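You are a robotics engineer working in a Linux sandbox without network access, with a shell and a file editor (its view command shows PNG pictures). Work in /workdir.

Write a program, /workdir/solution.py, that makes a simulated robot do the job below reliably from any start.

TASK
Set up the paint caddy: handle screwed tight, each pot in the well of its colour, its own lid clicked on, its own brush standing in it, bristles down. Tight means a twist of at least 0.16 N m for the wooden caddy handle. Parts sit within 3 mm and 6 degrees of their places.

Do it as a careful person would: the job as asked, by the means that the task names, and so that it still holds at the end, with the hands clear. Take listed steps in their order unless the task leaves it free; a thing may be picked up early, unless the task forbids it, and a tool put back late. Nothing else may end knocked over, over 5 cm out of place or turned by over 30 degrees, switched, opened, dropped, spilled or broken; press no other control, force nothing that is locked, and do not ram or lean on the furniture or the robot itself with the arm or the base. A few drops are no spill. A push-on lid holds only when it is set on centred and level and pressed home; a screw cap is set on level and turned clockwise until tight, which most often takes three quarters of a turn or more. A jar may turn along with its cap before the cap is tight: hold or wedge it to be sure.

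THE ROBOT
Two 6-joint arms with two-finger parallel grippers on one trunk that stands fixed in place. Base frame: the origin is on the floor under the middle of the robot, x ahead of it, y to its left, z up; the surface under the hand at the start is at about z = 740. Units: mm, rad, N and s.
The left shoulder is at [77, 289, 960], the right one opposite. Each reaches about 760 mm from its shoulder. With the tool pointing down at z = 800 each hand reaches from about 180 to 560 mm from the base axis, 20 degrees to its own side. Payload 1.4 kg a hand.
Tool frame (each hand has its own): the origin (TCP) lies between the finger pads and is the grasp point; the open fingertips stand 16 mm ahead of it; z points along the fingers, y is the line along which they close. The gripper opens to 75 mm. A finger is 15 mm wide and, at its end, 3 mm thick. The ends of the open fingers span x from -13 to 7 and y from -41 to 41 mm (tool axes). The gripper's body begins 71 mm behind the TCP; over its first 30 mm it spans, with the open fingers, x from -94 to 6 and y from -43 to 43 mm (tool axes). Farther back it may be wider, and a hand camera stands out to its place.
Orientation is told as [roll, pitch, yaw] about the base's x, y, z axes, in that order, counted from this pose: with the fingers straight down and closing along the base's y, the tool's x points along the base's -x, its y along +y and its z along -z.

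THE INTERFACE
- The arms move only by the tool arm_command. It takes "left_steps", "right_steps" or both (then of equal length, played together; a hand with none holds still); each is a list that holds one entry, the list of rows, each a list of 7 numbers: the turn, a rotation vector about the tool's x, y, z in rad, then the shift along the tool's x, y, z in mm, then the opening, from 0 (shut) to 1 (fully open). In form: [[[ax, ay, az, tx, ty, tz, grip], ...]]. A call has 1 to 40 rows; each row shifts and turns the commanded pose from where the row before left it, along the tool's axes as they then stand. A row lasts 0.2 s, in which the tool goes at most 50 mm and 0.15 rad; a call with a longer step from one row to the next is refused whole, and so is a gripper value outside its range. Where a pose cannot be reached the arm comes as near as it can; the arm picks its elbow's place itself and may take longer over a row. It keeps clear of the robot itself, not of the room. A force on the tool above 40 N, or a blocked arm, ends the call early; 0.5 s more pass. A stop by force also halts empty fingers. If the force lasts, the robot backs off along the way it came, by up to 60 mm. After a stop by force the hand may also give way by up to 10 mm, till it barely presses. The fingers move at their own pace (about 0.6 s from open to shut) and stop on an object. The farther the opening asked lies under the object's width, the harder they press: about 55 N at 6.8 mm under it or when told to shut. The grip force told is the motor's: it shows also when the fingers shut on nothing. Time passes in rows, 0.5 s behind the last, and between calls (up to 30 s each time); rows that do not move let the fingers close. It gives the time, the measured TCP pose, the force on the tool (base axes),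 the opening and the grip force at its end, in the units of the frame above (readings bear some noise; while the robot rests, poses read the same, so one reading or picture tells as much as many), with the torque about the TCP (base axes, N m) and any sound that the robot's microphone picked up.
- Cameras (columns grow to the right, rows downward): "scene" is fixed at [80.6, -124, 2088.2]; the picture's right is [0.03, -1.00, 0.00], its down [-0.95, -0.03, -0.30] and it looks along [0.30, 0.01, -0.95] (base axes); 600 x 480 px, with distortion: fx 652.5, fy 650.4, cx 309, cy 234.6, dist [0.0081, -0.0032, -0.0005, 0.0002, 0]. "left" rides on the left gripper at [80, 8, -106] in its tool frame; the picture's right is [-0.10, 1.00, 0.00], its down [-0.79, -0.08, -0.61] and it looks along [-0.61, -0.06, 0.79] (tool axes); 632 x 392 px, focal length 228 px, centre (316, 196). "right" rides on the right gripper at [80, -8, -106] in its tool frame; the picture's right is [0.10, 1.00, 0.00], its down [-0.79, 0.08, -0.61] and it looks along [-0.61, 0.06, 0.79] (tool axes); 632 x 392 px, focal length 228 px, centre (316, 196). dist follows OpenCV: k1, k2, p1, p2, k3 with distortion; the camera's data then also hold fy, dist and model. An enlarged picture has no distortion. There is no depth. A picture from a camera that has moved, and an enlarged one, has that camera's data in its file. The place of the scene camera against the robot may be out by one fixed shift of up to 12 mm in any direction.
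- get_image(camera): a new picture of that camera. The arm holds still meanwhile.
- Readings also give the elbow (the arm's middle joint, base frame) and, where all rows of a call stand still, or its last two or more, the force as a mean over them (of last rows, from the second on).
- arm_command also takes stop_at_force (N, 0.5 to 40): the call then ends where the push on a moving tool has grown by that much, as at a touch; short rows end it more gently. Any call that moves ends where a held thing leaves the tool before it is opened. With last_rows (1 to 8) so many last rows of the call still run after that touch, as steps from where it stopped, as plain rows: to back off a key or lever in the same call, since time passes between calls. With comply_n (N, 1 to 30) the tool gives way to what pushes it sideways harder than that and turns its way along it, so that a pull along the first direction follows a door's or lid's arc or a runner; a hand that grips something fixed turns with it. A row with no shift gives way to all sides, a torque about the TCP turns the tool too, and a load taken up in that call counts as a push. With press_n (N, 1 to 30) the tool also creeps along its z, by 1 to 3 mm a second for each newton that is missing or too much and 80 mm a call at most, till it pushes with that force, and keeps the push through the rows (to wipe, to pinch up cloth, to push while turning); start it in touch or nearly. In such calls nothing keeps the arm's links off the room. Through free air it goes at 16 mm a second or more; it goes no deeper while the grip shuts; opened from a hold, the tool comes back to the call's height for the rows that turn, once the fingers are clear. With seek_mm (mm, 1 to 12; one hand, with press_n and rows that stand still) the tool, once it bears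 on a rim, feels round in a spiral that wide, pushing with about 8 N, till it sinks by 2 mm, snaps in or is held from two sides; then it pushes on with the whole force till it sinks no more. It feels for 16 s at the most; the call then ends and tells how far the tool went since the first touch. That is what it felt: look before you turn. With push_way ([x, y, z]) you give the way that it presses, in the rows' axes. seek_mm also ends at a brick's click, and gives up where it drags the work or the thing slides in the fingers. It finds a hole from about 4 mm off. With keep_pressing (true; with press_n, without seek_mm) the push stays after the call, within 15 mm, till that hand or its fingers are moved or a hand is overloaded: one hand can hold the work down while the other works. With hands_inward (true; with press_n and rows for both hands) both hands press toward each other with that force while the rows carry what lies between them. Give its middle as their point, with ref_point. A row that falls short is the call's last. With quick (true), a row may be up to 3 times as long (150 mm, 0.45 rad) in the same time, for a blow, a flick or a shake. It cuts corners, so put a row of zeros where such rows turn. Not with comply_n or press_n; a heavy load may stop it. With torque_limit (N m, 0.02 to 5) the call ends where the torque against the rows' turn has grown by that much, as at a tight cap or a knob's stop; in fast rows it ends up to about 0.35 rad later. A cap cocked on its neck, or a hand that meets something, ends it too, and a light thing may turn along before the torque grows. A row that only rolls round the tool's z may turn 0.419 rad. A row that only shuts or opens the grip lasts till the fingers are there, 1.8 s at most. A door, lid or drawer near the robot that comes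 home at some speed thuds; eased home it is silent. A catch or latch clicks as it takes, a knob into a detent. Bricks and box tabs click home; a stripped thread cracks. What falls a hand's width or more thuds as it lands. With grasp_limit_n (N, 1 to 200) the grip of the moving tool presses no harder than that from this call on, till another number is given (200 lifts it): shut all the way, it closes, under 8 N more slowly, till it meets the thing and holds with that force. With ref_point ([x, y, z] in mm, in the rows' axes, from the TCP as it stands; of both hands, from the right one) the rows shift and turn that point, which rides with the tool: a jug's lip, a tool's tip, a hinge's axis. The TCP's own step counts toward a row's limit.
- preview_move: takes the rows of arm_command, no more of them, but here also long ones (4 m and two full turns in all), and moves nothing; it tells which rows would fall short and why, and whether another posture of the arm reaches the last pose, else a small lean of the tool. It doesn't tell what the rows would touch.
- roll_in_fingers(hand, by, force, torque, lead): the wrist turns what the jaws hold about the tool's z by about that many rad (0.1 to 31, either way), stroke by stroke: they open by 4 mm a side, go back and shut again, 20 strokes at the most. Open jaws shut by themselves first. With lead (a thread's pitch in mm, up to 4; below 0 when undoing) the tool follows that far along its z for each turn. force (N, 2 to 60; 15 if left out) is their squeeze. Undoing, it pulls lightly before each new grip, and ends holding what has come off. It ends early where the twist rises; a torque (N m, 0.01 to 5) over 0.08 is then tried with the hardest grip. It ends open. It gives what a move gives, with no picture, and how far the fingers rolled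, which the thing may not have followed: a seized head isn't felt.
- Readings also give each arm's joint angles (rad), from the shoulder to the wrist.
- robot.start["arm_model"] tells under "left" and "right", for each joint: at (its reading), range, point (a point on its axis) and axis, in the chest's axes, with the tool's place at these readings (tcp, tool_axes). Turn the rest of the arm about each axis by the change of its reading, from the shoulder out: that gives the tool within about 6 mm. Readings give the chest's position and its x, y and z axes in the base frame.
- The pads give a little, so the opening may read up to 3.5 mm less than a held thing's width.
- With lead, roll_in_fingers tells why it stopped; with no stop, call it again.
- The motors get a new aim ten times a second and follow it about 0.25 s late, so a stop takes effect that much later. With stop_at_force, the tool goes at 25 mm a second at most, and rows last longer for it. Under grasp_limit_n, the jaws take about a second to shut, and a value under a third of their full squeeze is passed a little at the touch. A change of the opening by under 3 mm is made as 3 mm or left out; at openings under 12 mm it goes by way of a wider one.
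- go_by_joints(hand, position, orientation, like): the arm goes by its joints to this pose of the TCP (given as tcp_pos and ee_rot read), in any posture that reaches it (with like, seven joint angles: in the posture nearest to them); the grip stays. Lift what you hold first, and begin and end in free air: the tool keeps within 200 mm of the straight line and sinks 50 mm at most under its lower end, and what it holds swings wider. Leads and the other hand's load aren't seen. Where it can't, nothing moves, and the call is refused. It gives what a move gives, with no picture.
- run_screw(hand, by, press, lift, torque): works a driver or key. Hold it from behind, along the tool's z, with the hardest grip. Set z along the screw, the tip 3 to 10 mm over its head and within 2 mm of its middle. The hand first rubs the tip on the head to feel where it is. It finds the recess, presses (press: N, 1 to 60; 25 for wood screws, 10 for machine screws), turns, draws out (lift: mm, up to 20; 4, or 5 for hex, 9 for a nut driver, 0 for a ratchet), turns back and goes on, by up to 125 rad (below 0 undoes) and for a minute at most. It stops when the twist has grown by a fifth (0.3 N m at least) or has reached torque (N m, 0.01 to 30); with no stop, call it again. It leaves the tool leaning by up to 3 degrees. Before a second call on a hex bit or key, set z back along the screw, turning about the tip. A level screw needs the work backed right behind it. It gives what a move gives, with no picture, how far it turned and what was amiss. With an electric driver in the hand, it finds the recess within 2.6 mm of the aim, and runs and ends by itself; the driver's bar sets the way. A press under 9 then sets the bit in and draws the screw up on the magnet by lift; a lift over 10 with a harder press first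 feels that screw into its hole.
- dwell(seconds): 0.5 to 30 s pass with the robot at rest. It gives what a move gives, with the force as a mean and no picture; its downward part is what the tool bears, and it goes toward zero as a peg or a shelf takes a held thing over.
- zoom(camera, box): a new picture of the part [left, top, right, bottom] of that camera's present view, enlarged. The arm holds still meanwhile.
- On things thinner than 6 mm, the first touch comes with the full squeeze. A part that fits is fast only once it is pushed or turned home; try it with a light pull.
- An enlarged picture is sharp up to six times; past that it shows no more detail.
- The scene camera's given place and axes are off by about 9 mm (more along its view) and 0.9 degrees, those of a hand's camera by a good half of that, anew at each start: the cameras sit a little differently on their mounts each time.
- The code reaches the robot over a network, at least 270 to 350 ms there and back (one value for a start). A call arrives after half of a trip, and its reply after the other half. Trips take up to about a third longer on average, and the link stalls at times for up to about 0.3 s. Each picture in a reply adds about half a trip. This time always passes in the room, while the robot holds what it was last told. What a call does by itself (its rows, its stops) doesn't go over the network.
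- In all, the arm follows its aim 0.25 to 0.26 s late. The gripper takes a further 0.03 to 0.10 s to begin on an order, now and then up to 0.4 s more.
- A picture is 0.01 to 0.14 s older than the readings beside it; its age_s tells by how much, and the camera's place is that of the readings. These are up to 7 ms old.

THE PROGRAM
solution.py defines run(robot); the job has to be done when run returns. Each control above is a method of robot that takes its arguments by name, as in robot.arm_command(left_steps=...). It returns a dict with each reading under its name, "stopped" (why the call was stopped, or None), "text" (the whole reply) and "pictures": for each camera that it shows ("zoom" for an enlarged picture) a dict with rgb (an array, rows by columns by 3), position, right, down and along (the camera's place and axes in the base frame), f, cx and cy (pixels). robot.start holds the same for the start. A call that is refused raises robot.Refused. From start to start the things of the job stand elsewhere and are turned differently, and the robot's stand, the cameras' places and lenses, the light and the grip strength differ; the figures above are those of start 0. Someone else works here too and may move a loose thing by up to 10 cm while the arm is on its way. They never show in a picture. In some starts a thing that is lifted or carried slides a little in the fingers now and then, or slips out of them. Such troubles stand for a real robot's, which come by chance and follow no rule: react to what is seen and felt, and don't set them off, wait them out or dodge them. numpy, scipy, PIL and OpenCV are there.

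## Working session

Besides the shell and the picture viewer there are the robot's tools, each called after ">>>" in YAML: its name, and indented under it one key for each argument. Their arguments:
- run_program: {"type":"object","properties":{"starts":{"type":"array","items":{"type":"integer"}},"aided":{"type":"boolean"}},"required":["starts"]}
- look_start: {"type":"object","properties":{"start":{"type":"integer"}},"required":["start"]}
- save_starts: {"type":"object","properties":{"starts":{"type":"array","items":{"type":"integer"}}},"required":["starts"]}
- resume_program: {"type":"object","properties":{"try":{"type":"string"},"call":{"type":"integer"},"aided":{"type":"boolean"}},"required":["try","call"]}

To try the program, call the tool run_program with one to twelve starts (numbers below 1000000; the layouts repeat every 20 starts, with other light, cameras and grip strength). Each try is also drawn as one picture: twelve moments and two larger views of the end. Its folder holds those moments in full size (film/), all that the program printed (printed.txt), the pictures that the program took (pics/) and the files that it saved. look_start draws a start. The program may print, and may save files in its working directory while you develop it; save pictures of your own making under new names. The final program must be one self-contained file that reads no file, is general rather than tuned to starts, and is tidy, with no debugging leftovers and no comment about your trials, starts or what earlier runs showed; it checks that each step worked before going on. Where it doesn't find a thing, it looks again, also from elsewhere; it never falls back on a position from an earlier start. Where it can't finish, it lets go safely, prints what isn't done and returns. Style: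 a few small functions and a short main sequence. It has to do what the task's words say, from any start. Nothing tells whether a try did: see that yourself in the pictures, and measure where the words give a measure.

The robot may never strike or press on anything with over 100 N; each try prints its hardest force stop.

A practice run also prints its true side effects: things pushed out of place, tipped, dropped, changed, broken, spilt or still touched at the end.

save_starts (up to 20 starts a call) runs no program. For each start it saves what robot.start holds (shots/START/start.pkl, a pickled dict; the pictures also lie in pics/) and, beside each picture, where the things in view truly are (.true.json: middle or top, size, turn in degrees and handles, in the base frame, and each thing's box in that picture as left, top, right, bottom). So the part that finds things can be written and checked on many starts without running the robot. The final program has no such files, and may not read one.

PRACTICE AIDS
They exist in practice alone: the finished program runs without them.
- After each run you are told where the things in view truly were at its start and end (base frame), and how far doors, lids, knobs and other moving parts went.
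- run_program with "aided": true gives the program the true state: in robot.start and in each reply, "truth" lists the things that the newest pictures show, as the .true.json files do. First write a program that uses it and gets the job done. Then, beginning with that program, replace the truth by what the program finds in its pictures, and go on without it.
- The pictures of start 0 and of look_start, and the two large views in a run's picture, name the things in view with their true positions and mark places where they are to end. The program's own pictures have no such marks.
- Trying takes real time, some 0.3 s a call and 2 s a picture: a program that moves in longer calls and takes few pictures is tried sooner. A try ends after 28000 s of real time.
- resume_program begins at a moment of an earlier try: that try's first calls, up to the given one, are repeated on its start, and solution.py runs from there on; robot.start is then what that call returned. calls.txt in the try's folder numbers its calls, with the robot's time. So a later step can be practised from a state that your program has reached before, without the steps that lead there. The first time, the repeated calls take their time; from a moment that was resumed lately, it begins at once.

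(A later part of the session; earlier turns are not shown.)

```bash
cd /workdir; ls; ls src dev; wc -l src/* dev/*.py; cat src/p1_base.py
```

```text
__pycache__
dev
pics
runs
shots
solution.py
src
start0
dev:
aid.py
build.sh
e1.py
e2.py
e3.py
e4.py
e5.py
e6.py
e7.py
e8.py
e9.py
err.py
fitall.py
fr.py
fr2.py
intr.py
k.py
kin.py
lay.py
m.py
mont0.png
mont1.png
mont2.png
mont3.png
obs1.pkl
obs21.pkl
obs41.pkl
off.py
pl.py
prof.py
rect.py
show.py
t.py
v.png
view.py
vis.py

src:
p1_base.py
p2_vision.py
p3_things.py
p4_world.py
p5_cal.py
p6_moves.py
  266 src/p1_base.py
  152 src/p2_vision.py
  139 src/p3_things.py
   75 src/p4_world.py
   90 src/p5_cal.py
  163 src/p6_moves.py
  103 dev/aid.py
   28 dev/e1.py
   40 dev/e2.py
   20 dev/e3.py
   22 dev/e4.py
   19 dev/e5.py
   16 dev/e6.py
   23 dev/e7.py
   38 dev/e8.py
   24 dev/e9.py
   36 dev/err.py
   18 dev/fitall.py
   22 dev/fr.py
    8 dev/fr2.py
   25 dev/intr.py
   17 dev/k.py
   63 dev/kin.py
    7 dev/lay.py
   17 dev/m.py
   10 dev/off.py
   17 dev/pl.py
   15 dev/prof.py
   20 dev/rect.py
    7 dev/show.py
   17 dev/t.py
   10 dev/view.py
   85 dev/vis.py
 1612 total
"""Set up the paint caddy: handle, pots, lids, brushes.

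Each arm first calibrates itself on the caddy. Parts are found by fitting their outlines in the
hand cameras' pictures, moved with planned tilted grasps, and checked after every step.
Units: mm, rad, N. Poses are 4 x 4 matrices in the base frame.
"""
from collections import namedtuple
from itertools import product

import cv2
import numpy as np
from numpy.linalg import inv, norm
from scipy.ndimage import uniform_filter1d
from scipy.spatial.transform import Rotation

TABLE = 740.0
UP = np.array([0.0, 0.0, 1.0])
SIDES = {"left": 1, "right": -1}
COLOURS = ("red", "yellow", "green", "blue")


class Trouble(Exception):
    """A step did not work out."""


# ---------------------------------------------------------------- geometry

def rot(vector):
    return Rotation.from_rotvec(np.array(vector, float)).as_matrix()


def rotvec(matrix):
    return Rotation.from_matrix(matrix).as_rotvec()


def about(axis, angle):
    """Rotation matrices about x (0), y (1) or z (2) for an array of angles."""
    i, j = (axis + 1) % 3, (axis + 2) % 3
    R = np.zeros(np.shape(angle) + (3, 3))
    R[..., axis, axis] = 1
    R[..., i, i] = R[..., j, j] = np.cos(angle)
    R[..., j, i] = np.sin(angle)
    R[..., i, j] = -np.sin(angle)
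    return R


def pose(R=np.eye(3), p=(0, 0, 0)):
    T = np.zeros(np.broadcast_shapes(np.shape(R)[:-2], np.shape(p)[:-1]) + (4, 4))
    T[..., :3, :3], T[..., :3, 3], T[..., 3, 3] = R, p, 1
    return T


def apply(T, points):
    return np.asarray(points, float) @ np.swapaxes(T[..., :3, :3], -1, -2) + (
        T[..., :3, 3] if np.ndim(points) == 1 else T[..., None, :3, 3])


def shifted(T, offset):
    return pose(T[..., :3, :3], T[..., :3, 3] + offset)


def nudged(T, x):
    """The pose moved by a shift and a rotation vector along its own axes."""
    return T @ pose(rot(x[3:]), x[:3])


def difference(A, B):
    """The inverse of nudged: what takes pose A to pose B."""
    D = inv(A) @ B
    return np.concatenate([D[..., :3, 3], rotvec(D[..., :3, :3])], -1)


def unit(v):
    return v / np.maximum(norm(v, axis=-1, keepdims=True), 1e-9)


def tool_pose(position, yaw=0.0, tilt=0.0):
    """Fingers closing level, pointing down but for a tilt toward the direction yaw."""
    return pose(about(2, yaw) @ about(1, np.pi - np.asarray(tilt)), position)


def between(A, B, step=20.0, turn=0.1):
    """Poses along the straight way from A to B, without A."""
    x = difference(A, B)
    n = int(max(norm(x[:3]) / step, norm(x[3:]) / turn)) + 1
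    return np.array([nudged(A, x * k / n) for k in range(1, n + 1)])


def jacobian(f, x, steps):
    value = f(x)
    return value, np.column_stack([(f(x + d) - value) / d.sum() for d in np.diag(steps)])


# ---------------------------------------------------------------- the arms

LOW = np.array([-2.5, -1.45, 0.5, -1.48, 0.15, -2.0])
HIGH = np.array([2.9, 2.0, 2.95, 1.48, 3.0, 2.0])
WRIST = np.array([-44.0, 0.0, -166.3])                         # in the tool frame

FRICTION = np.array([4.5, 18, 14, 11, 10, 8.5]) / 1000         # a joint trails its aim by this
STIFFNESS = np.array([80, 80, 80, 10, 10, 10]) * 1000.0        # N mm per rad
BACKLASH = np.radians([0.15, 0.08, 0.03, 0.05, 0.12, 0.05])
SAG = np.radians([0, 1.2, 0.6, 4.5, 5.5, 0]) / 1000            # per mm of the hand's lever


def frames(side, q):
    """Tool pose, and a point and the axis of each joint, for joint angles q."""
    s = SIDES[side]
    q = np.moveaxis(np.asarray(q, float), -1, 0)
    links = [about(2, -s * q[0])]
    for axis, angle in ((1, q[1]), (1, q[2]), (1, q[3]), (0, -s * q[4]), (1, q[5])):
        links.append(links[-1] @ about(axis, angle))
    points = [np.broadcast_to([60.0, 300.0 * s, 960.0], q.shape[1:] + (3,))]
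    for R, length in zip(links, ([20, 0, 0], [0, 0, 264], [-60, 0, 245], [0, 0, 74], [0, 0, 0])):
        points.append(points[-1] + R @ np.array(length, float))
    axes = [R[..., k] * sign for R, k, sign in zip(links, (2, 1, 1, 1, 0, 1), (-s, 1, 1, 1, -s, 1))]
    R = links[-1] @ about(0, s * np.pi / 2)
    return pose(R, points[-1] - R @ WRIST), np.stack(points, -2), np.stack(axes, -2)


def forward(side, q):
    return frames(side, q)[0]


def inverse(side, T):
    """Joint angles for tool poses; the elbow comes out straight where they are too far."""
    s = SIDES[side]
    x, y, height = np.moveaxis(apply(T, WRIST) - [60, 300 * s, 960], -1, 0)
    swing = np.arctan2(y, x)
    R = about(2, -swing) @ T[..., :3, :3]
    pitch = np.arctan2(R[..., 0, 2], R[..., 2, 2]) % (2 * np.pi)
    yaw = np.arccos(np.clip(-s * R[..., 1, 2], -1, 1))
    rest = about(0, s * yaw) @ about(1, -pitch) @ R
    out, up = np.hypot(x, y) - 20 - 74 * np.sin(pitch), height - 74 * np.cos(pitch)
    fore = np.hypot(60, 245)
    bend = np.arccos(np.clip((out ** 2 + up ** 2 - 264 ** 2 - fore ** 2) / (528 * fore), -1, 1))
    lift = np.arctan2(out, up) - np.arctan2(fore * np.sin(bend), 264 + fore * np.cos(bend))
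    elbow = bend + np.arctan2(60, 245)
    roll = np.arctan2(-rest[..., 2, 0], rest[..., 0, 0])
    return np.stack([-s * swing, lift, elbow, pitch - lift - elbow, yaw, roll], -1)


class Arm:
    """One arm, moved by true poses: offsets, sag, backlash and friction are allowed for."""

    def __init__(self, robot, side):
        self.robot, self.side = robot, side
        self.errors = np.zeros(18)        # joint offsets, camera seat, sag, base shift and lean
        self.slack = np.zeros(6)
        self.way = np.zeros(6)
        self.bias = np.zeros(6)
        self.q = np.delete(robot.start[side + "_joint angles"], 2)
        self.note(robot.start)
        self.aim = self.q.copy()
        self.opening = 75.0
        self.push = 0.0
        self.load = None
        self.mount = inv(forward(side, self.q)) @ camera_pose(robot.start["pictures"][side])

    def reading(self, reply):
        R = Rotation.from_euler("xyz", reply[self.side + "_ee_rot"]).as_matrix() @ about(1, np.pi)
        return inverse(self.side, pose(R, reply[self.side + "_tcp_pos"]))

    def note(self, reply, passed=()):
        for q in [*passed, self.reading(reply)]:
            self.slack = np.clip(self.slack - (q - self.q), -BACKLASH, BACKLASH)
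            self.q = q
        self.force = np.array(reply.get(self.side + "_mean force", reply[self.side + "_contact_force"]))
        self.width = reply[self.side + "_width"]
        self.reply = reply

    def bending(self, q, errors):
        """True joint angles less their readings, backlash aside."""
        T, points, axes = frames(self.side, q)
        lever = np.cross(apply(T, [-35, 0, -100])[..., None, :] - points, -UP)
        return errors[:6] + SAG * (1 + errors[12]) * (lever * axes).sum(-1)

    def base(self, errors):
        shoulder = pose(p=[60, 300 * SIDES[self.side], 960])
        return nudged(shoulder, [*errors[13:], 0]) @ inv(shoulder)

    def at(self, q, errors=None):
        """The tool's true pose at these joint readings."""
        errors = self.errors if errors is None else errors
        return self.base(errors) @ forward(self.side, q + self.bending(q, errors))

    @property
    def tool(self):
        return self.at(self.q + self.slack)

    @property
    def eye(self):
        """The camera's true pose in the tool frame."""
        return nudged(self.mount, self.errors[6:12])

    def joints(self, T):
        q = inverse(self.side, inv(self.base(self.errors)) @ T)
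        return q - self.bending(q, self.errors)

    def room(self, T):
        """How far the nearest joint is from its limit at these poses; below 0 is out of reach."""
        q = self.joints(T)
        return np.minimum(q - LOW, HIGH - q).min(-1)

    def send(self, aims, **options):
        """Play joint aims as rows. Returns the last reply."""
        poses = forward(self.side, np.vstack([self.aim, aims]))
        rows = []
        for A, B in zip(poses, poses[1:]):
            parts = between(A, B, 48, 0.145)
            rows += [[*x[3:], *x[:3], self.opening / 75]
                     for x in difference(np.concatenate([[A], parts[:-1]]), parts).tolist()]
        for first in range(0, len(rows), 40):
            reply = self.robot.arm_command(**{self.side + "_steps": [rows[first:first + 40]]}, **options)
            if reply["stopped"] or "out of reach" in reply["text"]:
                self.note(reply)
                self.aim, self.way, self.push = self.q.copy(), np.zeros(6), 0.0
                return reply
        self.aim = np.array(aims[-1])
        return reply

    def follow(self, path, push=0.0, **options):
        """Move through joint angles, leading each joint by its friction and by a downward push."""
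        start, slack, last, aims, passed = self.q, self.slack, self.q + self.slack, [], []
        for q in path:
            moving = abs(q - last) > 0.0015
            self.way = np.where(moving, np.sign(q - last), self.way)
            slack = np.where(moving, -self.way * BACKLASH, slack)
            last = np.where(moving, q, last)
            passed.append(last - slack)
            aims.append(passed[-1] + self.bias + self.way * FRICTION)
        T, points, axes = frames(self.side, np.array(passed))
        levers = np.cross(axes, T[:, None, :3, 3] - points)[..., 2]
        pushes = np.interp(np.arange(1, len(aims) + 1), [0, min(len(aims), 8)], [self.push, push])
        aims, self.push = list(aims - levers * pushes[:, None] / STIFFNESS), push
        reply = self.send(aims + aims[-1:] * 2, **options)
        if not reply["stopped"]:
            self.note(reply, passed[:-1])
            miss = passed[-1] - self.q
            if not pushes.any() and abs(miss).max() < 0.015:
                self.bias = self.bias + 0.15 * miss * (abs(self.q - start) > 0.004)
        return reply

    def line(self, T, step=20.0, **options):
        return self.follow(self.joints(between(self.tool, T, step)), **options)

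    def swing(self, T):
        """Go to a pose with all joints turning evenly."""
        start, end = self.q + self.slack, self.joints(T)
        share = np.linspace(0, 1, int(abs(end - start).max() / 0.09) + 4)[1:, None]
        return self.follow(start + (end - start) * (share + share ** 2 * (3 - 2 * share)) / 2)

    def settle(self, T, within=1.0):
        for _ in range(4):
            if norm(self.tool[:3, 3] - T[:3, 3]) < within:
                break
            self.line(T)

    def grip(self, opening, **options):
        self.opening = float(np.clip(opening, 0, 75))
        self.note(self.send([self.aim] * 2, **options))


def camera_pose(picture):
    axes = np.column_stack([picture[k] for k in ("right", "down", "along")])
    return pose(Rotation.from_matrix(axes).as_matrix(), picture["position"])
```

```bash
cd /workdir; cat src/p2_vision.py src/p3_things.py
```

```text
# ---------------------------------------------------------------- seeing

TINTS = {"red": (1, 14, 0.45, 1.2), "yellow": (50, 11, 0.55, 1.2),      # hue, its spread,
         "green": (123, 35, 0.28, 1.2), "blue": (222, 30, 0.35, 1.2),   # saturation from, to
         "pale": (42, 12, 0.17, 0.45), "brown": (28, 9, 0.3, 0.62)}


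def ramp(x, width):
    return np.clip(x / width + 0.5, 0, 1)


def sample(image, pixels):
    pixels = pixels.astype(np.float32)
    return cv2.remap(image, pixels[..., 0], pixels[..., 1], cv2.INTER_LINEAR)


class View:
    """A picture with its camera's pose. Pixels that are not free are hidden by the hand."""

    def __init__(self, picture, T, white=None):
        rgb = picture["rgb"].astype(np.float32)
        if white is None:
            top, bottom = rgb.max(2), rgb.min(2)
            grey = (bottom > 0.7 * top) & (top < 250)
            white = np.median(rgb[grey & (top >= np.percentile(top[grey], 50))], 0)
        self.T, self.white = T, white
        self.f = np.array([picture["f"], picture.get("fy", picture["f"])])
        self.centre = np.array([picture["cx"], picture["cy"]]) - 0.5
        self.light = cv2.GaussianBlur((rgb / white) ** 2.2, (0, 0), 0.6)
        self.hsv = cv2.cvtColor(cv2.GaussianBlur(rgb / white, (0, 0), 0.6), cv2.COLOR_RGB2HSV)
        self.free = np.ones(rgb.shape[:2], np.float32)
        self.maps = {}
        self.rgb = picture["rgb"]  # DEV

    def map(self, tint):
        """How much each pixel looks like this tint, from 0 to 1."""
        if tint not in self.maps:
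            hue, spread, low, high = TINTS[tint]
            H, S, V = np.moveaxis(self.hsv, 2, 0)
            lit = ramp(V - 0.6, 0.3) if tint == "pale" else ramp(V - 0.1, 0.08)
            self.maps[tint] = (ramp(spread - abs((H - hue + 180) % 360 - 180), spread * 0.4)
                               * ramp(S - low, 0.1) * ramp(high - S, 0.1) * lit)
        return self.maps[tint]

    def pixels(self, points):
        v = (points - self.T[:3, 3]) @ self.T[:3, :3]
        u = v[..., :2] / np.maximum(v[..., 2:], 1) * self.f + self.centre
        return np.where(v[..., 2:] > 1, np.clip(u, -2e4, 2e4), -2e4)

    def rays(self, pixels):
        u = (np.asarray(pixels, float) - self.centre) / self.f
        return unit(np.concatenate([u, np.ones_like(u[..., :1])], -1) @ self.T[:3, :3].T)

    def on_level(self, pixels, z):
        rays = self.rays(pixels)
        return self.T[:3, 3] + rays * (z - self.T[2, 3]) / np.minimum(rays[..., 2:], -1e-3)

    def scale(self, point):
        """Pixels per mm at this point."""
        return self.f[0] / max((point - self.T[:3, 3]) @ self.T[:3, 2], 30)

    def cover(self, hulls, margin=0):
        """The pixels that these convex sets of points take up."""
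        mask = np.zeros(self.free.shape, np.uint8)
        for points in hulls:
            u = self.pixels(points)
            u = u[u[:, 0] > -2e4]
            if len(u) > 2:
                cv2.fillConvexPoly(mask, cv2.convexHull(np.int32(u * 8)), 1, shift=3)
        return cv2.dilate(mask, np.ones((2 * int(margin) + 1,) * 2, np.uint8)) > 0

    def edges(self, tints, points, tangents, normals, reach, fine):
        """Look across a predicted outline for where its tint ends or, if fine, for any edge."""
        u, inner = self.pixels(points), self.pixels(points - 2.5 * normals)
        across = unit(self.pixels(points + tangents) - u)[:, ::-1] * [1, -1]
        across *= np.sign(((u - inner) * across).sum(1))[:, None]
        offsets = np.arange(-reach - 4, reach + 4.1, 0.5)
        spots = np.concatenate([u[:, None] + across[:, None] * offsets[:, None], inner[:, None]], 1)
        inside = np.zeros(spots.shape[:2])
        for tint in set(tints):
            inside[tints == tint] = sample(self.map(tint), spots[tints == tint])
        anchor, inside, spots = inside[:, -1:], uniform_filter1d(inside[:, :-1], 5, axis=1), spots[:, :-1]
        light = sample(self.light, spots)
        contrast = norm(np.gradient(light, axis=1), axis=2)
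        sharp = contrast / (uniform_filter1d(norm(light, axis=2), 9, axis=1) + 0.05)
        free = uniform_filter1d(sample(self.free, spots), 11, axis=1) > 0.99
        drop = np.clip(np.roll(inside, 4, 1) - np.roll(inside, -4, 1), 0, 1)
        if fine:
            drop = np.maximum(drop, 0.6 * anchor * ramp(sharp - 0.035, 0.03))
        drop *= free * (abs(offsets) <= reach)
        row = np.arange(len(u))
        best = np.argmax(drop * sharp ** 0.5 * np.exp(-0.5 * (offsets / reach) ** 2), 1).clip(4, len(offsets) - 5)
        found = drop[row, best] > 0.3
        best += np.argmax(contrast[row[:, None], best[:, None] + np.arange(-2, 3)], 1) - 2
        a, b, c = (contrast[row, best + k] for k in (-1, 0, 1))
        offset = offsets[best] + np.clip((c - a) / np.maximum(2 * b - a - c, 1e-6), -2, 2) / 4
        return u + across * offset[:, None], across, found, free[:, len(offsets) // 2]


def unhidden(points, eye, others):
    """Which points can be seen from eye past the other things."""
    steps = np.r_[2:20:2, 20:200:5]
    sights = points[:, None] + unit(eye - points)[:, None] * steps[:, None]
    clear = np.ones(len(points), bool)
    for other in others:
        if other.distance(sights[::8, ::3]).min() < 40:
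            clear &= (other.distance(sights) > np.minimum(0.15 * steps - 1, 1)).all(1)
    return clear


class Fit:
    """A thing's pose, refined until its outline lies on the edges in the views.

    spread is how far the guess may be off along and about the thing's own axes.
    """

    def __init__(self, thing, views, guess, spread, reach=8.0, others=()):
        spread, x = np.maximum(spread, 1e-6), np.zeros(6)
        others = [other for other in others if other is not thing]
        for stage, share in enumerate((1, 0.7, 0.5, 0.3, 0.15, 0.08, 0)):
            T, seen, self.visible = nudged(guess, x), [], 0
            for view in views:
                outline = thing.outline(apply(inv(T), view.T[:3, 3]))
                clear = unhidden(apply(T, outline[1]), view.T[:3, 3], others)
                if not clear.any():
                    continue
                tints, points, tangents, normals = (column[clear] for column in outline)
                span = np.clip(reach * share * view.scale(T[:3, 3]), 3, 60)
                u, across, found, free = view.edges(tints, apply(T, points), tangents @ T[:3, :3].T,
                                                    normals @ T[:3, :3].T, span, stage > 3)
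                seen.append((view, points[found], u[found], across[found], max(span / 4, 0.7)))
                self.visible += free.sum()

            def misses(x):
                T = nudged(guess, x)
                return np.concatenate([[]] + [((view.pixels(apply(T, points)) - u) * across).sum(1) / width
                                              for view, points, u, across, width in seen])

            for _ in range(3):
                miss, J = jacobian(misses, x, [1e-2] * 3 + [1e-4] * 3)
                weighted = J.T / (1 + miss ** 2) ** 1.5
                self.covariance = inv(weighted @ J + np.diag(spread ** -2.0))
                x = x - self.covariance @ (weighted @ miss + x / spread ** 2)
        self.pose = nudged(guess, x)
        self.count = int((abs(misses(x)) < 2).sum())
        self.share = self.count / max(self.visible, 1)
        self.seen, self.miss = seen, misses(x)  # DEV

    def good(self, count=25, share=0.6):
        return self.count >= count and self.share >= share


# ---------------------------------------------------------------- the things

PROFILES = {"pot": [(0, 23.2), (1, 24), (62, 24)],                      # height, radius
            "lid": [(0, 27.5), (0.6, 28), (19, 28), (22, 25.5)],
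            "brush": [(0, 4), (41, 5.8), (92, 5.8), (108, 7.3), (136, 7.3), (148.5, 5)],
            "handle": [(0, 15), (18, 15), (27, 10), (73, 10), (80.5, 17), (96, 18), (100, 17.7), (109, 13)]}


def box_distance(T, low, high, points):
    p = apply(inv(T), points)
    return np.maximum(low - p, p - high).max(-1)


class Part:
    """A pot, lid, brush or handle. Its frame lies in its foot, z along it."""

    def __init__(self, kind, tint):
        self.kind, self.tint, self.name = kind, tint, f"{tint} {kind}"
        self.profile = np.array(PROFILES[kind], float)
        self.length = self.profile[-1, 0]
        self.pose = None

    def radius(self, z):
        return np.interp(z, *self.profile.T)

    def depth(self, p):
        """Distance from the surface for points in its own frame, below 0 inside."""
        return np.maximum(np.hypot(p[..., 0], p[..., 1]) - self.radius(p[..., 2]),
                          abs(p[..., 2] - self.length / 2) - self.length / 2)

    def distance(self, points):
        return self.depth(apply(inv(self.pose), points))

    def hull(self, T=None):
        ring = ellipse(0, 0, 1, 1, 12)[0]
        return apply(self.pose if T is None else T, np.vstack([ring * r + UP * z for z, r in self.profile]))

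    def outline(self, eye):
        """Points of the silhouette seen from eye, with their tangents and outward normals."""
        sides = np.diff(self.profile, axis=0)
        faces = np.vstack([[-1, 0], unit(sides)[:, ::-1] * [-1, 1], [1, 0]])      # normals: up, out
        ring, rows = ellipse(0, 0, 1, 1, 64)[0], []
        for (z, r), below, above in zip(self.profile, faces, faces[1:]):
            points, normals = ring * r + UP * z, [ring * out + UP * up for up, out in (below, above)]
            edge = np.prod([((eye - points) * n).sum(1) for n in normals], 0) < 0
            rows += list(zip(points[edge], np.cross(ring, UP)[edge], unit(sum(normals))[edge]))[::1 if r > 9 else 3]
        for (z, r), side, (up, out) in zip(self.profile, sides, faces[1:]):
            cos = (out * r - up * (eye[2] - z)) / (out * np.hypot(*eye[:2]))
            for turn in [np.arccos(cos), -np.arccos(cos)] if abs(cos) < 1 else []:
                way = about(2, np.arctan2(eye[1], eye[0]) + turn)[:, 0]
                along = way * side[1] + UP * side[0]
                rows += [(way * r + UP * z + along * share, unit(along), way * out + UP * up)
                         for share in np.arange(1.5, norm(side) - 1, 2.5) / norm(side)]
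        points, tangents, normals = (np.array(column) for column in zip(*rows))
        sights = (points + normals)[:, None] + unit(eye - points)[:, None] * np.arange(-120, 120, 3.0)[:, None]
        keep = (self.depth(sights).min(1) > 0) & (points[:, 2] > (43 if self.kind == "brush" else -1))
        return np.array([self.tint] * keep.sum()), points[keep], tangents[keep], normals[keep]


class Block:
    """The block that the brushes come in. Its frame lies in the middle of its top."""
    HALF, HEIGHT = np.array([95.0, 28.0]), 48.0

    def __init__(self):
        self.pose = None

    def distance(self, points):
        return box_distance(self.pose, [*-self.HALF, -self.HEIGHT], [*self.HALF, 0], points)


def ellipse(x, y, a, b, n):
    t = np.linspace(0, 2 * np.pi, n, endpoint=False)
    return np.c_[x + a * np.cos(t), y + b * np.sin(t), 0 * t], unit(np.c_[b * np.cos(t), a * np.sin(t), 0 * t])


class Caddy:
    """Its frame lies in the middle of its top, x along it."""
    HALF, HEIGHT, ROW = np.array([175.6, 45.7]), 32.0, 6.05
    WELLS = (-137.0, -62.0, 62.0, 137.0)
    SEATS = {"handle": 0.0, "pot": -24.0, "lid": 28.0, "brush": -21.0}

    def __init__(self):
        self.pose = None
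        self.colours = list(COLOURS)
        self.filled = set()

    def distance(self, points):
        return box_distance(self.pose, [*-self.HALF, -self.HEIGHT], [*self.HALF, 0], points)

    def place(self, part):
        """Where this part belongs."""
        x = 0 if part.kind == "handle" else self.WELLS[self.colours.index(part.tint)]
        return self.pose @ pose(p=[x, self.ROW, self.SEATS[part.kind]])

    def outline(self, eye):
        parts = []
        for colour, x in zip(self.colours, self.WELLS):
            points, normals = ellipse(x, self.ROW, 26.45, 26.45, 32)
            parts += [("pale", points, -normals), (colour, *ellipse(x, -33.35, 19.65, 8.95, 20))]
        for sign in (1, -1):
            for axis, n in ((0, 10), (1, 40)):
                points, normals = np.zeros((2, n, 3))
                points[:, axis], normals[:, axis] = sign * self.HALF[axis], sign
                points[:, 1 - axis] = np.linspace(-1, 1, n) * (self.HALF[1 - axis] - 9)
                parts.append(("pale", points, normals))
        tints = np.concatenate([[tint] * len(points) for tint, points, _ in parts])
        points, normals = (np.vstack([part[k] for part in parts]) for k in (1, 2))
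        return tints, points, np.cross(normals, UP), normals

    def search(self, view, middle, span, yaws, scales=(1,)):
        """The pose near middle at which the caddy's top best matches the view, seen from above."""
        cell, half = 4.0, 48
        xs, ys = (middle[k] + np.arange(-span[k] - cell * half, span[k] + cell * half + 1, cell) for k in (0, 1))
        u = view.pixels(np.stack(np.meshgrid(xs, ys, [TABLE + self.HEIGHT]), -1)[:, :, 0])
        code = {"pale": (1, 0, 0), "red": (0, 1, 0), "green": (0, -1, 0), "yellow": (0, 0, 1), "blue": (0, 0, -1)}
        plan = sum(sample(view.map(tint) * view.free, u)[..., None] * np.float32(c) for tint, c in code.items())
        plan = cv2.GaussianBlur(plan, (0, 0), 1)
        grid = np.stack(np.meshgrid(*[np.arange(-half, half + 1) * cell] * 2), -1)
        best = (-np.inf, None)
        for yaw in yaws:
            for scale in scales:
                local = grid @ about(2, yaw)[:2, :2] / scale
                stencil = np.zeros(grid.shape[:2] + (3,), np.float32)
                stencil[(abs(local) < self.HALF + 12).all(-1), 0] = -1
                stencil[(abs(local) < self.HALF).all(-1), 0] = 1
                for colour, x in zip(self.colours, self.WELLS):
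                    stencil[norm(local - [x, self.ROW], axis=-1) < 26, 0] = -1
                    stencil[norm((local - [x, -33]) / [20, 9], axis=-1) < 1] = 5 * np.array(code[colour])
                _, score, _, (i, j) = cv2.minMaxLoc(cv2.matchTemplate(plan, stencil, cv2.TM_CCORR) / scale ** 2)
                if score > best[0]:
                    best = score, pose(about(2, yaw), [xs[i + half], ys[j + half], TABLE + self.HEIGHT])
        return best[1]


def levelled(T, z):
    """The upright pose at height z that is nearest to T."""
    return pose(about(2, np.arctan2(T[1, 0], T[0, 0])), [T[0, 3], T[1, 3], z])
```

```bash
cd /workdir; cat src/p4_world.py src/p5_cal.py src/p6_moves.py
```

```text
# ---------------------------------------------------------------- keeping clear

# Along a finger: z, the x of its far edge, its thickness.
FINGER = [(16.5, -7, 3), (0, -20, 7), (-20, -38, 14), (-35, -55, 21), (-52, -93, 30), (-68, -94, 30)]


def hand_hulls(opening):
    """The hand as convex sets of points in the tool frame."""
    finger = np.array([[x, opening / 2 + y, z] for z, far, thick in FINGER for x in (7.5, far) for y in (0, thick)])
    body = np.array([[x, y, z] for x in (-94, 8) for y in (-45, 45) for z in (-66, -170)])
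    return [finger[k:k + 8] * [1, sign, 1] for k in range(0, 20, 4) for sign in (1, -1)] + [body]


def hand_balls(side, opening):
    """The hand as balls (x, y, z, radius) in the tool frame."""
    balls = []
    for z in np.arange(16.5, -69, -8.5):
        far, thick = (np.interp(-z, [-row[0] for row in FINGER], [row[k] for row in FINGER]) for k in (1, 2))
        balls += [[x, sign * (opening / 2 + y), z, 1] for x in np.linspace(7, far, int((7 - far) / 18) + 2)
                  for y in (0, thick) for sign in (1, -1)]
    balls += [[x, y, -80, 14] for x in np.linspace(-84, -2, 6) for y in np.linspace(-35, 35, 5)]
    balls += [[-44, 0, z, 34] for z in (-110, -140, -170)] + [[x, 0, -117, 10] for x in range(0, 80, 15)]
    return np.array(balls + [[89, 9 * SIDES[side], -118, 25]])


def arm_balls(arm, q):
    """Middles and radii of balls that cover the wrist and the forearm."""
    _, points, axes = frames(arm.side, q)
    elbow, joint, wrist = (points[..., k, :] for k in (2, 3, 4))
    out = axes[..., 4, :] * SIDES[arm.side]
    return np.stack([wrist + out * 40, wrist + out * 80, joint, (2 * joint + elbow) / 3], -2), [42, 42, 50, 45]


class World:
    """What is known of the table."""

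    def __init__(self, arms):
        self.arms = arms
        self.caddy, self.block = Caddy(), Block()
        self.handle = Part("handle", "brown")
        self.pots, self.lids, self.brushes = ([Part(kind, c) for c in COLOURS] for kind in ("pot", "lid", "brush"))
        self.parts = [self.handle, *self.pots, *self.lids, *self.brushes]
        self.spots = []            # where things have stood: table is under them, the leaflet behind them
        self.surveyed = False

    def things(self):
        return [thing for thing in (self.caddy, self.block, *self.parts) if thing.pose is not None]

    def clearance(self, points, radii, skip=()):
        """The least gap that each set of balls leaves to the things around."""
        gaps = [box_distance(np.eye(4), [-200, -450, 0], [155, 450, 895], points)]
        if self.surveyed:
            ys, spots = np.arange(-900, 900, 20), np.array(self.spots)
            back = (spots[:, 0] + 50 - np.maximum(abs(ys[:, None] - spots[:, 1]) - 40, 0)).max(1)
            back = np.interp(points[..., 1], ys, np.maximum(back, 590))
            gaps.append(back + 0.36 * (points[..., 2] - TABLE) - points[..., 0])
        else:
            gaps.append(points[..., 2] - 895)
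        low, high = points.reshape(-1, 3).min(0), points.reshape(-1, 3).max(0)
        for thing in self.things():
            if thing not in skip:
                middle = thing.pose[:3, 3]
                if norm(middle - np.clip(middle, low, high)) < (240 if thing is self.caddy else 170):
                    gaps.append(thing.distance(points))
        return (np.min(gaps, 0) - radii).min(-1)

    def gap(self, arm, T, opening, skip=()):
        """The least gap around the arm at each of these tool poses; below 0 where it is too low."""
        balls = hand_balls(arm.side, opening)
        middles, radii = arm_balls(arm, arm.joints(T))
        points, radii = np.concatenate([apply(T, balls[:, :3]), middles], -2), np.r_[balls[:, 3], radii]
        low = (points[..., 2] - radii).min(-1) - TABLE - 2
        return np.where(low < 0, low, self.clearance(points, radii, skip))


def look(arm, points=None):
    """A view from the hand's camera, enlarged on these points if any are given."""
    if points is None:
        picture = arm.robot.get_image(camera=arm.side)["pictures"][arm.side]
    else:
        u = arm.lens.pixels(apply(inv(arm.tool @ arm.eye), points))
        size = np.array(arm.lens.free.shape[::-1])
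        low, high = np.clip(u.min(0), 0, size), np.clip(u.max(0), 0, size)
        half = size * np.clip(((high - low) / size).max(), 0.2, 1) / 2
        middle = np.clip((low + high) / 2, half, size - half)
        picture = arm.robot.zoom(camera=arm.side, box=[*map(float, middle - half), *map(float, middle + half)])["pictures"]["zoom"]
    q = inverse(arm.side, camera_pose(picture) @ inv(arm.mount)) + arm.slack
    view = View(picture, arm.at(q) @ arm.eye, None if points is None else arm.white)
    view.q, view.tool, arm.white = q, arm.at(q), view.white
    view.free[view.cover([apply(view.tool, h) for h in hand_hulls(arm.width)], arm.doubt * view.f[0] / 130)] = 0
    return view


def solve_errors(arm, sightings, caddy):
    """Fit the arm's errors to sightings (joint readings, caddy in the camera's frame, its covariance)."""
    Q, seen, covariances = (np.array(column) for column in zip(*sightings))
    spread = np.r_[[0.04, 0.015, 0.015, 0.05, 0.05, 0.05], [7] * 3, [0.006] * 3, 0.2, [15] * 3, [0.015] * 2]

    def misses(errors, dq=0):
        return difference(seen, inv(arm.at(Q + dq, errors) @ nudged(arm.mount, errors[6:12])) @ caddy)

    loose = np.stack([misses(arm.errors, dq) - misses(arm.errors) for dq in np.eye(6) * 0.001], -1)
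    weights = inv(np.linalg.cholesky(2 * covariances + loose @ loose.swapaxes(1, 2)))
    for _ in range(4):
        miss, J = jacobian(lambda e: np.r_[(weights @ misses(e)[..., None]).ravel(), e / spread],
                           arm.errors, spread * 1e-3)
        arm.errors = arm.errors - spread * np.linalg.lstsq(J * spread, miss, rcond=None)[0]
    return norm(miss[:-len(spread)].reshape(-1, 6), axis=1)


def calibration_poses(arm, caddy, count):
    """Poses high over the table from which the caddy is in view, as unlike each other as can be."""
    rng = np.random.default_rng(0)
    n = 6000
    aim = apply(caddy.pose, [0, 0, 0])
    places = rng.uniform([220, aim[1] - 350, 930], [520, aim[1] + 350, 1010], (n, 3))
    T = tool_pose(places, rng.uniform(-2, 2, n), rng.uniform(-0.4, 0.9, n)) @ pose(about(0, rng.uniform(-0.5, 0.5, n)))
    T = T[arm.room(T) > 0.08]
    corners = apply(caddy.pose, [[x, y, 0] for x in (-150, 0, 150) for y in (-45, 45)])
    u = arm.lens.pixels(apply(inv(T @ arm.eye), corners))
    inside = ((u > [30, 15]) & (u < [600, 150])).all(-1).sum(-1)
    eye = (T @ arm.eye)[:, :3, 3]
    steep = unit(eye - aim)[:, 2]
    keep = (inside >= 4) & (eye[:, 2] > 960) & (steep > 0.45) & (eye[:, 0] > 170)
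    T, q = T[keep], arm.joints(T[keep])
    gap = 1 - norm(eye[keep] - aim, axis=1) / 1000
    chosen = [int(np.argmax(gap))]
    while len(chosen) < count:
        chosen.append(int(np.argmax(norm(q[:, None] - q[chosen], axis=2).min(1) * gap)))
    return T[[chosen[0]] + sorted(chosen[1:], key=lambda i: q[i, 5])]


def calibrate(arm, caddy):
    sightings, views = [], []
    for T in calibration_poses(arm, caddy, 10):
        arm.swing(T)
        view = look(arm)
        guess = caddy.pose
        if len(sightings) < 3:
            yaw = np.arctan2(guess[1, 0], guess[0, 0])
            guess = caddy.search(view, guess[:3, 3], (90, 90), yaw + np.linspace(-0.2, 0.2, 7), (0.88, 1, 1.14))
        fit = Fit(caddy, [view], guess, [30] * 3 + [0.1] * 3, 20)

        if fit.good(90, 0.75):
            sightings.append((view.q, inv(view.T) @ fit.pose, fit.covariance))
            m = solve_errors(arm, sightings, caddy.pose)
        views.append(view)
    print('   ', m.round(1), np.degrees(arm.errors[:6]).round(2), arm.errors[6:9].round(1), arm.errors[12:16].round(1), np.degrees(arm.errors[16:]).round(2))  # DEV
    arm.doubt = 2
    return views


def park(arm):
    s = SIDES[arm.side]
    arm.swing(tool_pose([250, 500 * s, 1000], 0.7 * s, 0.2))


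def make_arms(robot):
    arms = {side: Arm(robot, side) for side in SIDES}
    for side, arm in arms.items():
        arm.lens, arm.doubt = View(robot.start["pictures"][side], np.eye(4)), 12
        arm.white = arm.lens.white
    return arms


# ---------------------------------------------------------------- planning

GRIPS = {"pot": [(48, 6, 13), (53, 6, 13), (53, 10, 6)],      # height on the part, on the pad; room a side
         "lid": [(14, 6, 9.5), (14, 10, 9.5), (16, 11, 6)],
         "brush": [(122, 6, 12), (132, 6, 12), (128, 11, 6)],
         "handle": [(90, 6, 12), (50, 8, 9), (90, 11, 6), (50, 11, 5)]}
SQUEEZE = {"pot": 20, "lid": 30, "brush": 20, "handle": 30}
LIFT = {"pot": 45, "lid": 40, "brush": 60, "handle": 45}

Grasp = namedtuple("Grasp", "pose width taking leaving cost")   # pose: of the tool in the part's frame
Move = namedtuple("Move", "arm grasp take leave")               # take, leave: tool poses


def upright(T):
    return T[2, 2] > 0.9


def grasps(part):
    """The ways to hold a part, but for a turn about its axis."""
    found = []
    for rank, (height, depth, room) in enumerate(GRIPS[part.kind]):
        width = 2 * part.radius(height)
        balls = hand_balls("left", width + 5)
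        for tilt in np.radians(np.arange(-135, 136, 7.5)):
            G = tool_pose(UP * height, 0, tilt) @ pose(p=[3, 0, -depth])
            if (part.depth(apply(G, balls[:, :3])) - balls[:, 3]).min() > 0.5:
                found.append(Grasp(G, width, min(width + 2 * room, 75), width + 9, 1.5 * rank + 5 * abs(tilt - 0.25)))
    return found


def rate(world, arm, part, at, G, opening):
    """Of all turns of the tool pose G about the part at pose `at`, the best and its merit."""
    lift = UP * LIFT[part.kind]
    T = at @ pose(about(2, np.radians(np.arange(0, 360, 6)))) @ G
    room = np.minimum(arm.room(T), arm.room(shifted(T, lift)))
    usable = (room > 0.04) & ((T @ arm.eye)[:, 2, 3] > TABLE + 20)
    if not usable.any():
        return -np.inf, None
    T, room = T[usable], room[usable]
    gap = np.min([world.gap(arm, shifted(T, lift * k), opening, [part]) for k in (0, 0.4, 1)], 0)
    merit = np.where(gap > 1.5, np.minimum(gap, 12) + 25 * np.minimum(room, 0.3), -np.inf)
    merit -= 0.5 * abs(arm.joints(T)[:, 5])
    return merit.max(), T[np.argmax(merit)]


def choices(world, part, at, end, among=None):
    """The usable holds at one end of a move ("taking" or "leaving"): {(arm, grasp number): (merit, tool pose)}."""
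    options, found = grasps(part), {}
    for arm, k in among if among is not None else product(world.arms, range(len(options))):
        merit, T = rate(world, arm, part, at, options[k].pose, getattr(options[k], end))
        if merit > -np.inf:
            found[arm, k] = merit - 0.6 * options[k].cost, T
    return found


def best_move(part, takes, leaves):
    """The best move by a grasp that serves at both ends, or None."""
    both = {key: (takes[key][0], leaves[key][0]) for key in takes if key in leaves}
    if both:
        key = max(both, key=lambda key: min(both[key]) + 0.3 * sum(both[key]))
        return Move(key[0], grasps(part)[key[1]], takes[key][1], leaves[key][1])


def lying(part, middle, yaw):
    R = about(2, yaw) @ about(1, -np.pi / 2)
    return pose(R, [*middle[:2], TABLE + part.profile[:, 1].max()]) @ pose(p=-UP * part.length / 2)


def next_move(world, part, leaves, direct=True):
    """The next move toward the part's place, and the pose of a stop on the table if it needs one."""
    takes = choices(world, part, part.pose, "taking")
    if direct and best_move(part, takes, leaves):
        return best_move(part, takes, leaves), None
    spots, onward = free_spots(world, part), dict(leaves)
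    for stop in [pose(p=spot) for spot in spots if part.kind != "brush"]:
        if choices(world, part, stop, "taking", leaves):
            sets = choices(world, part, stop, "leaving")
            if best_move(part, takes, sets):
                return best_move(part, takes, sets), stop
            onward.update(sets)
    for spot, yaw in product(spots, np.radians([180, 135, 225, 90, 270, 0, 45, 315])):
        stop = lying(part, spot, yaw)
        move = not upright(part.pose) and best_move(part, takes, choices(world, part, stop, "leaving", takes))
        if move and choices(world, part, stop, "taking", onward):
            return move, stop
    raise Trouble(f"no way to take the {part.name}")


def travel(world, arm, T):
    """Take the hand and its load to T by the lowest way that is clear."""
    start, end = arm.q + arm.slack, arm.joints(T)
    shoulder = np.array([60, 300 * SIDES[arm.side], 0])

    def raised(T, height):
        inward = unit((shoulder - T[:3, 3]) * [1, 1, 0]) * max(height - 40, 0) * 0.4
        return np.clip(arm.joints(shifted(T, UP * height + inward)), LOW + 0.03, HIGH - 0.03)

    def tightness(path):
        tools = arm.at(path)
        gap = world.gap(arm, tools, max(arm.opening, arm.width), [arm.load])
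        if arm.load:
            points = apply(tools, arm.load.hull(arm.held))
            gap = np.minimum(gap, np.minimum(world.clearance(points, 0, [arm.load]), points[..., 2].min(-1) - TABLE))
        away = [norm(tools[:, :3, 3] - tools[k, :3, 3], axis=1) for k in (0, -1)]
        need = np.minimum.reduce([gap[0] - 2 + 0.1 * away[0], gap[-1] - 2 + 0.1 * away[1], 18 + 0 * gap])
        return (need - gap).max()

    ways = []
    for first, second in ((0, 0), (40, 40), (0, 80), (80, 0), (80, 80), (140, 60), (60, 140), (140, 140), (200, 200), (270, 270)):
        stops = [start, raised(arm.tool, first), raised(T, second), end]
        path = np.vstack([start] + [np.linspace(a, b, int(abs(b - a).max() / 0.05) + 2)[1:]
                                    for a, b in zip(stops, stops[1:]) if abs(b - a).max() > 0.003])
        ways.append((tightness(path), path))
        if ways[-1][0] <= 0:
            break
    tight, path = min(ways, key=lambda way: way[0])
    if tight > 0: print('tight way', arm.side, round(tight, 1))  # DEV
    if tight > 15:
        raise Trouble("no clear way")
    if arm.follow(np.vstack([path[1:3], path[4:-3:2], path[-2:]]))["stopped"]:
        raise Trouble("the hand met something")


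def carrying(tool, held, goal):
    """The tool pose nearest to this one that puts a held part at goal."""
    axis = (tool @ held)[:3, 2]
    turn = unit(np.cross(axis, goal[:3, 2])) * np.arccos(np.clip(axis @ goal[:3, 2], -1, 1))
    T = pose(rot(turn)) @ tool
    return shifted(T, goal[:3, 3] - (T @ held)[:3, 3])


def free_spots(world, part):
    """Places on the table with room around them, those that both arms reach well first."""
    grid = np.stack(np.meshgrid(np.arange(290, 560, 20.0), np.arange(-400, 401, 20.0), [TABLE + 10]), -1).reshape(-1, 3)
    table = cv2.convexHull(np.float32(world.spots)[:, :2].copy())
    grid = grid[[cv2.pointPolygonTest(table, (x, y), True) > -25 for x, y, _ in grid]]
    room = np.min([thing.distance(grid) for thing in world.things() if thing is not part], 0)
    merit = 3 * np.minimum(room, 95) - 0.5 * norm(grid[:, :2] - [340, 0.4 * world.caddy.pose[1, 3]], axis=1)
    spots = []
    for k in np.argsort(-merit):
        if room[k] > 45 and all(norm(grid[k, :2] - spot[:2]) > 50 for spot in spots):
            spots.append(grid[k] - 10 * UP)
    return spots[:8]


def stroke_plan(world):
    """The arm, and its tool poses around the seated handle, for the longest clockwise stroke."""
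    handle, best = world.handle, (-np.inf, None)
    seat = world.caddy.place(handle)
    for k, grasp in enumerate(grasps(handle)):
        T = pose(about(2, np.radians(np.arange(170, -170, -5))), seat[:3, 3]) @ grasp.pose
        for arm in world.arms if grasp.width > 30 else []:
            free = np.minimum(arm.room(T), arm.room(shifted(T, UP * 45))) > 0.07
            if free.any():
                free[free] = world.gap(arm, T[free], 60, [handle]) > 8
            for run in np.split(np.arange(len(T)), np.flatnonzero(np.diff(free)) + 1):
                merit = min(len(run), 24) - 2 * grasp.cost
                if free[run[0]] and len(run) > 5 and merit > best[0]:
                    spare = max(len(run) - 20, 0) // 2
                    best = merit, (arm, k, T[run[spare:len(run) - spare]])
    return best[1]
```

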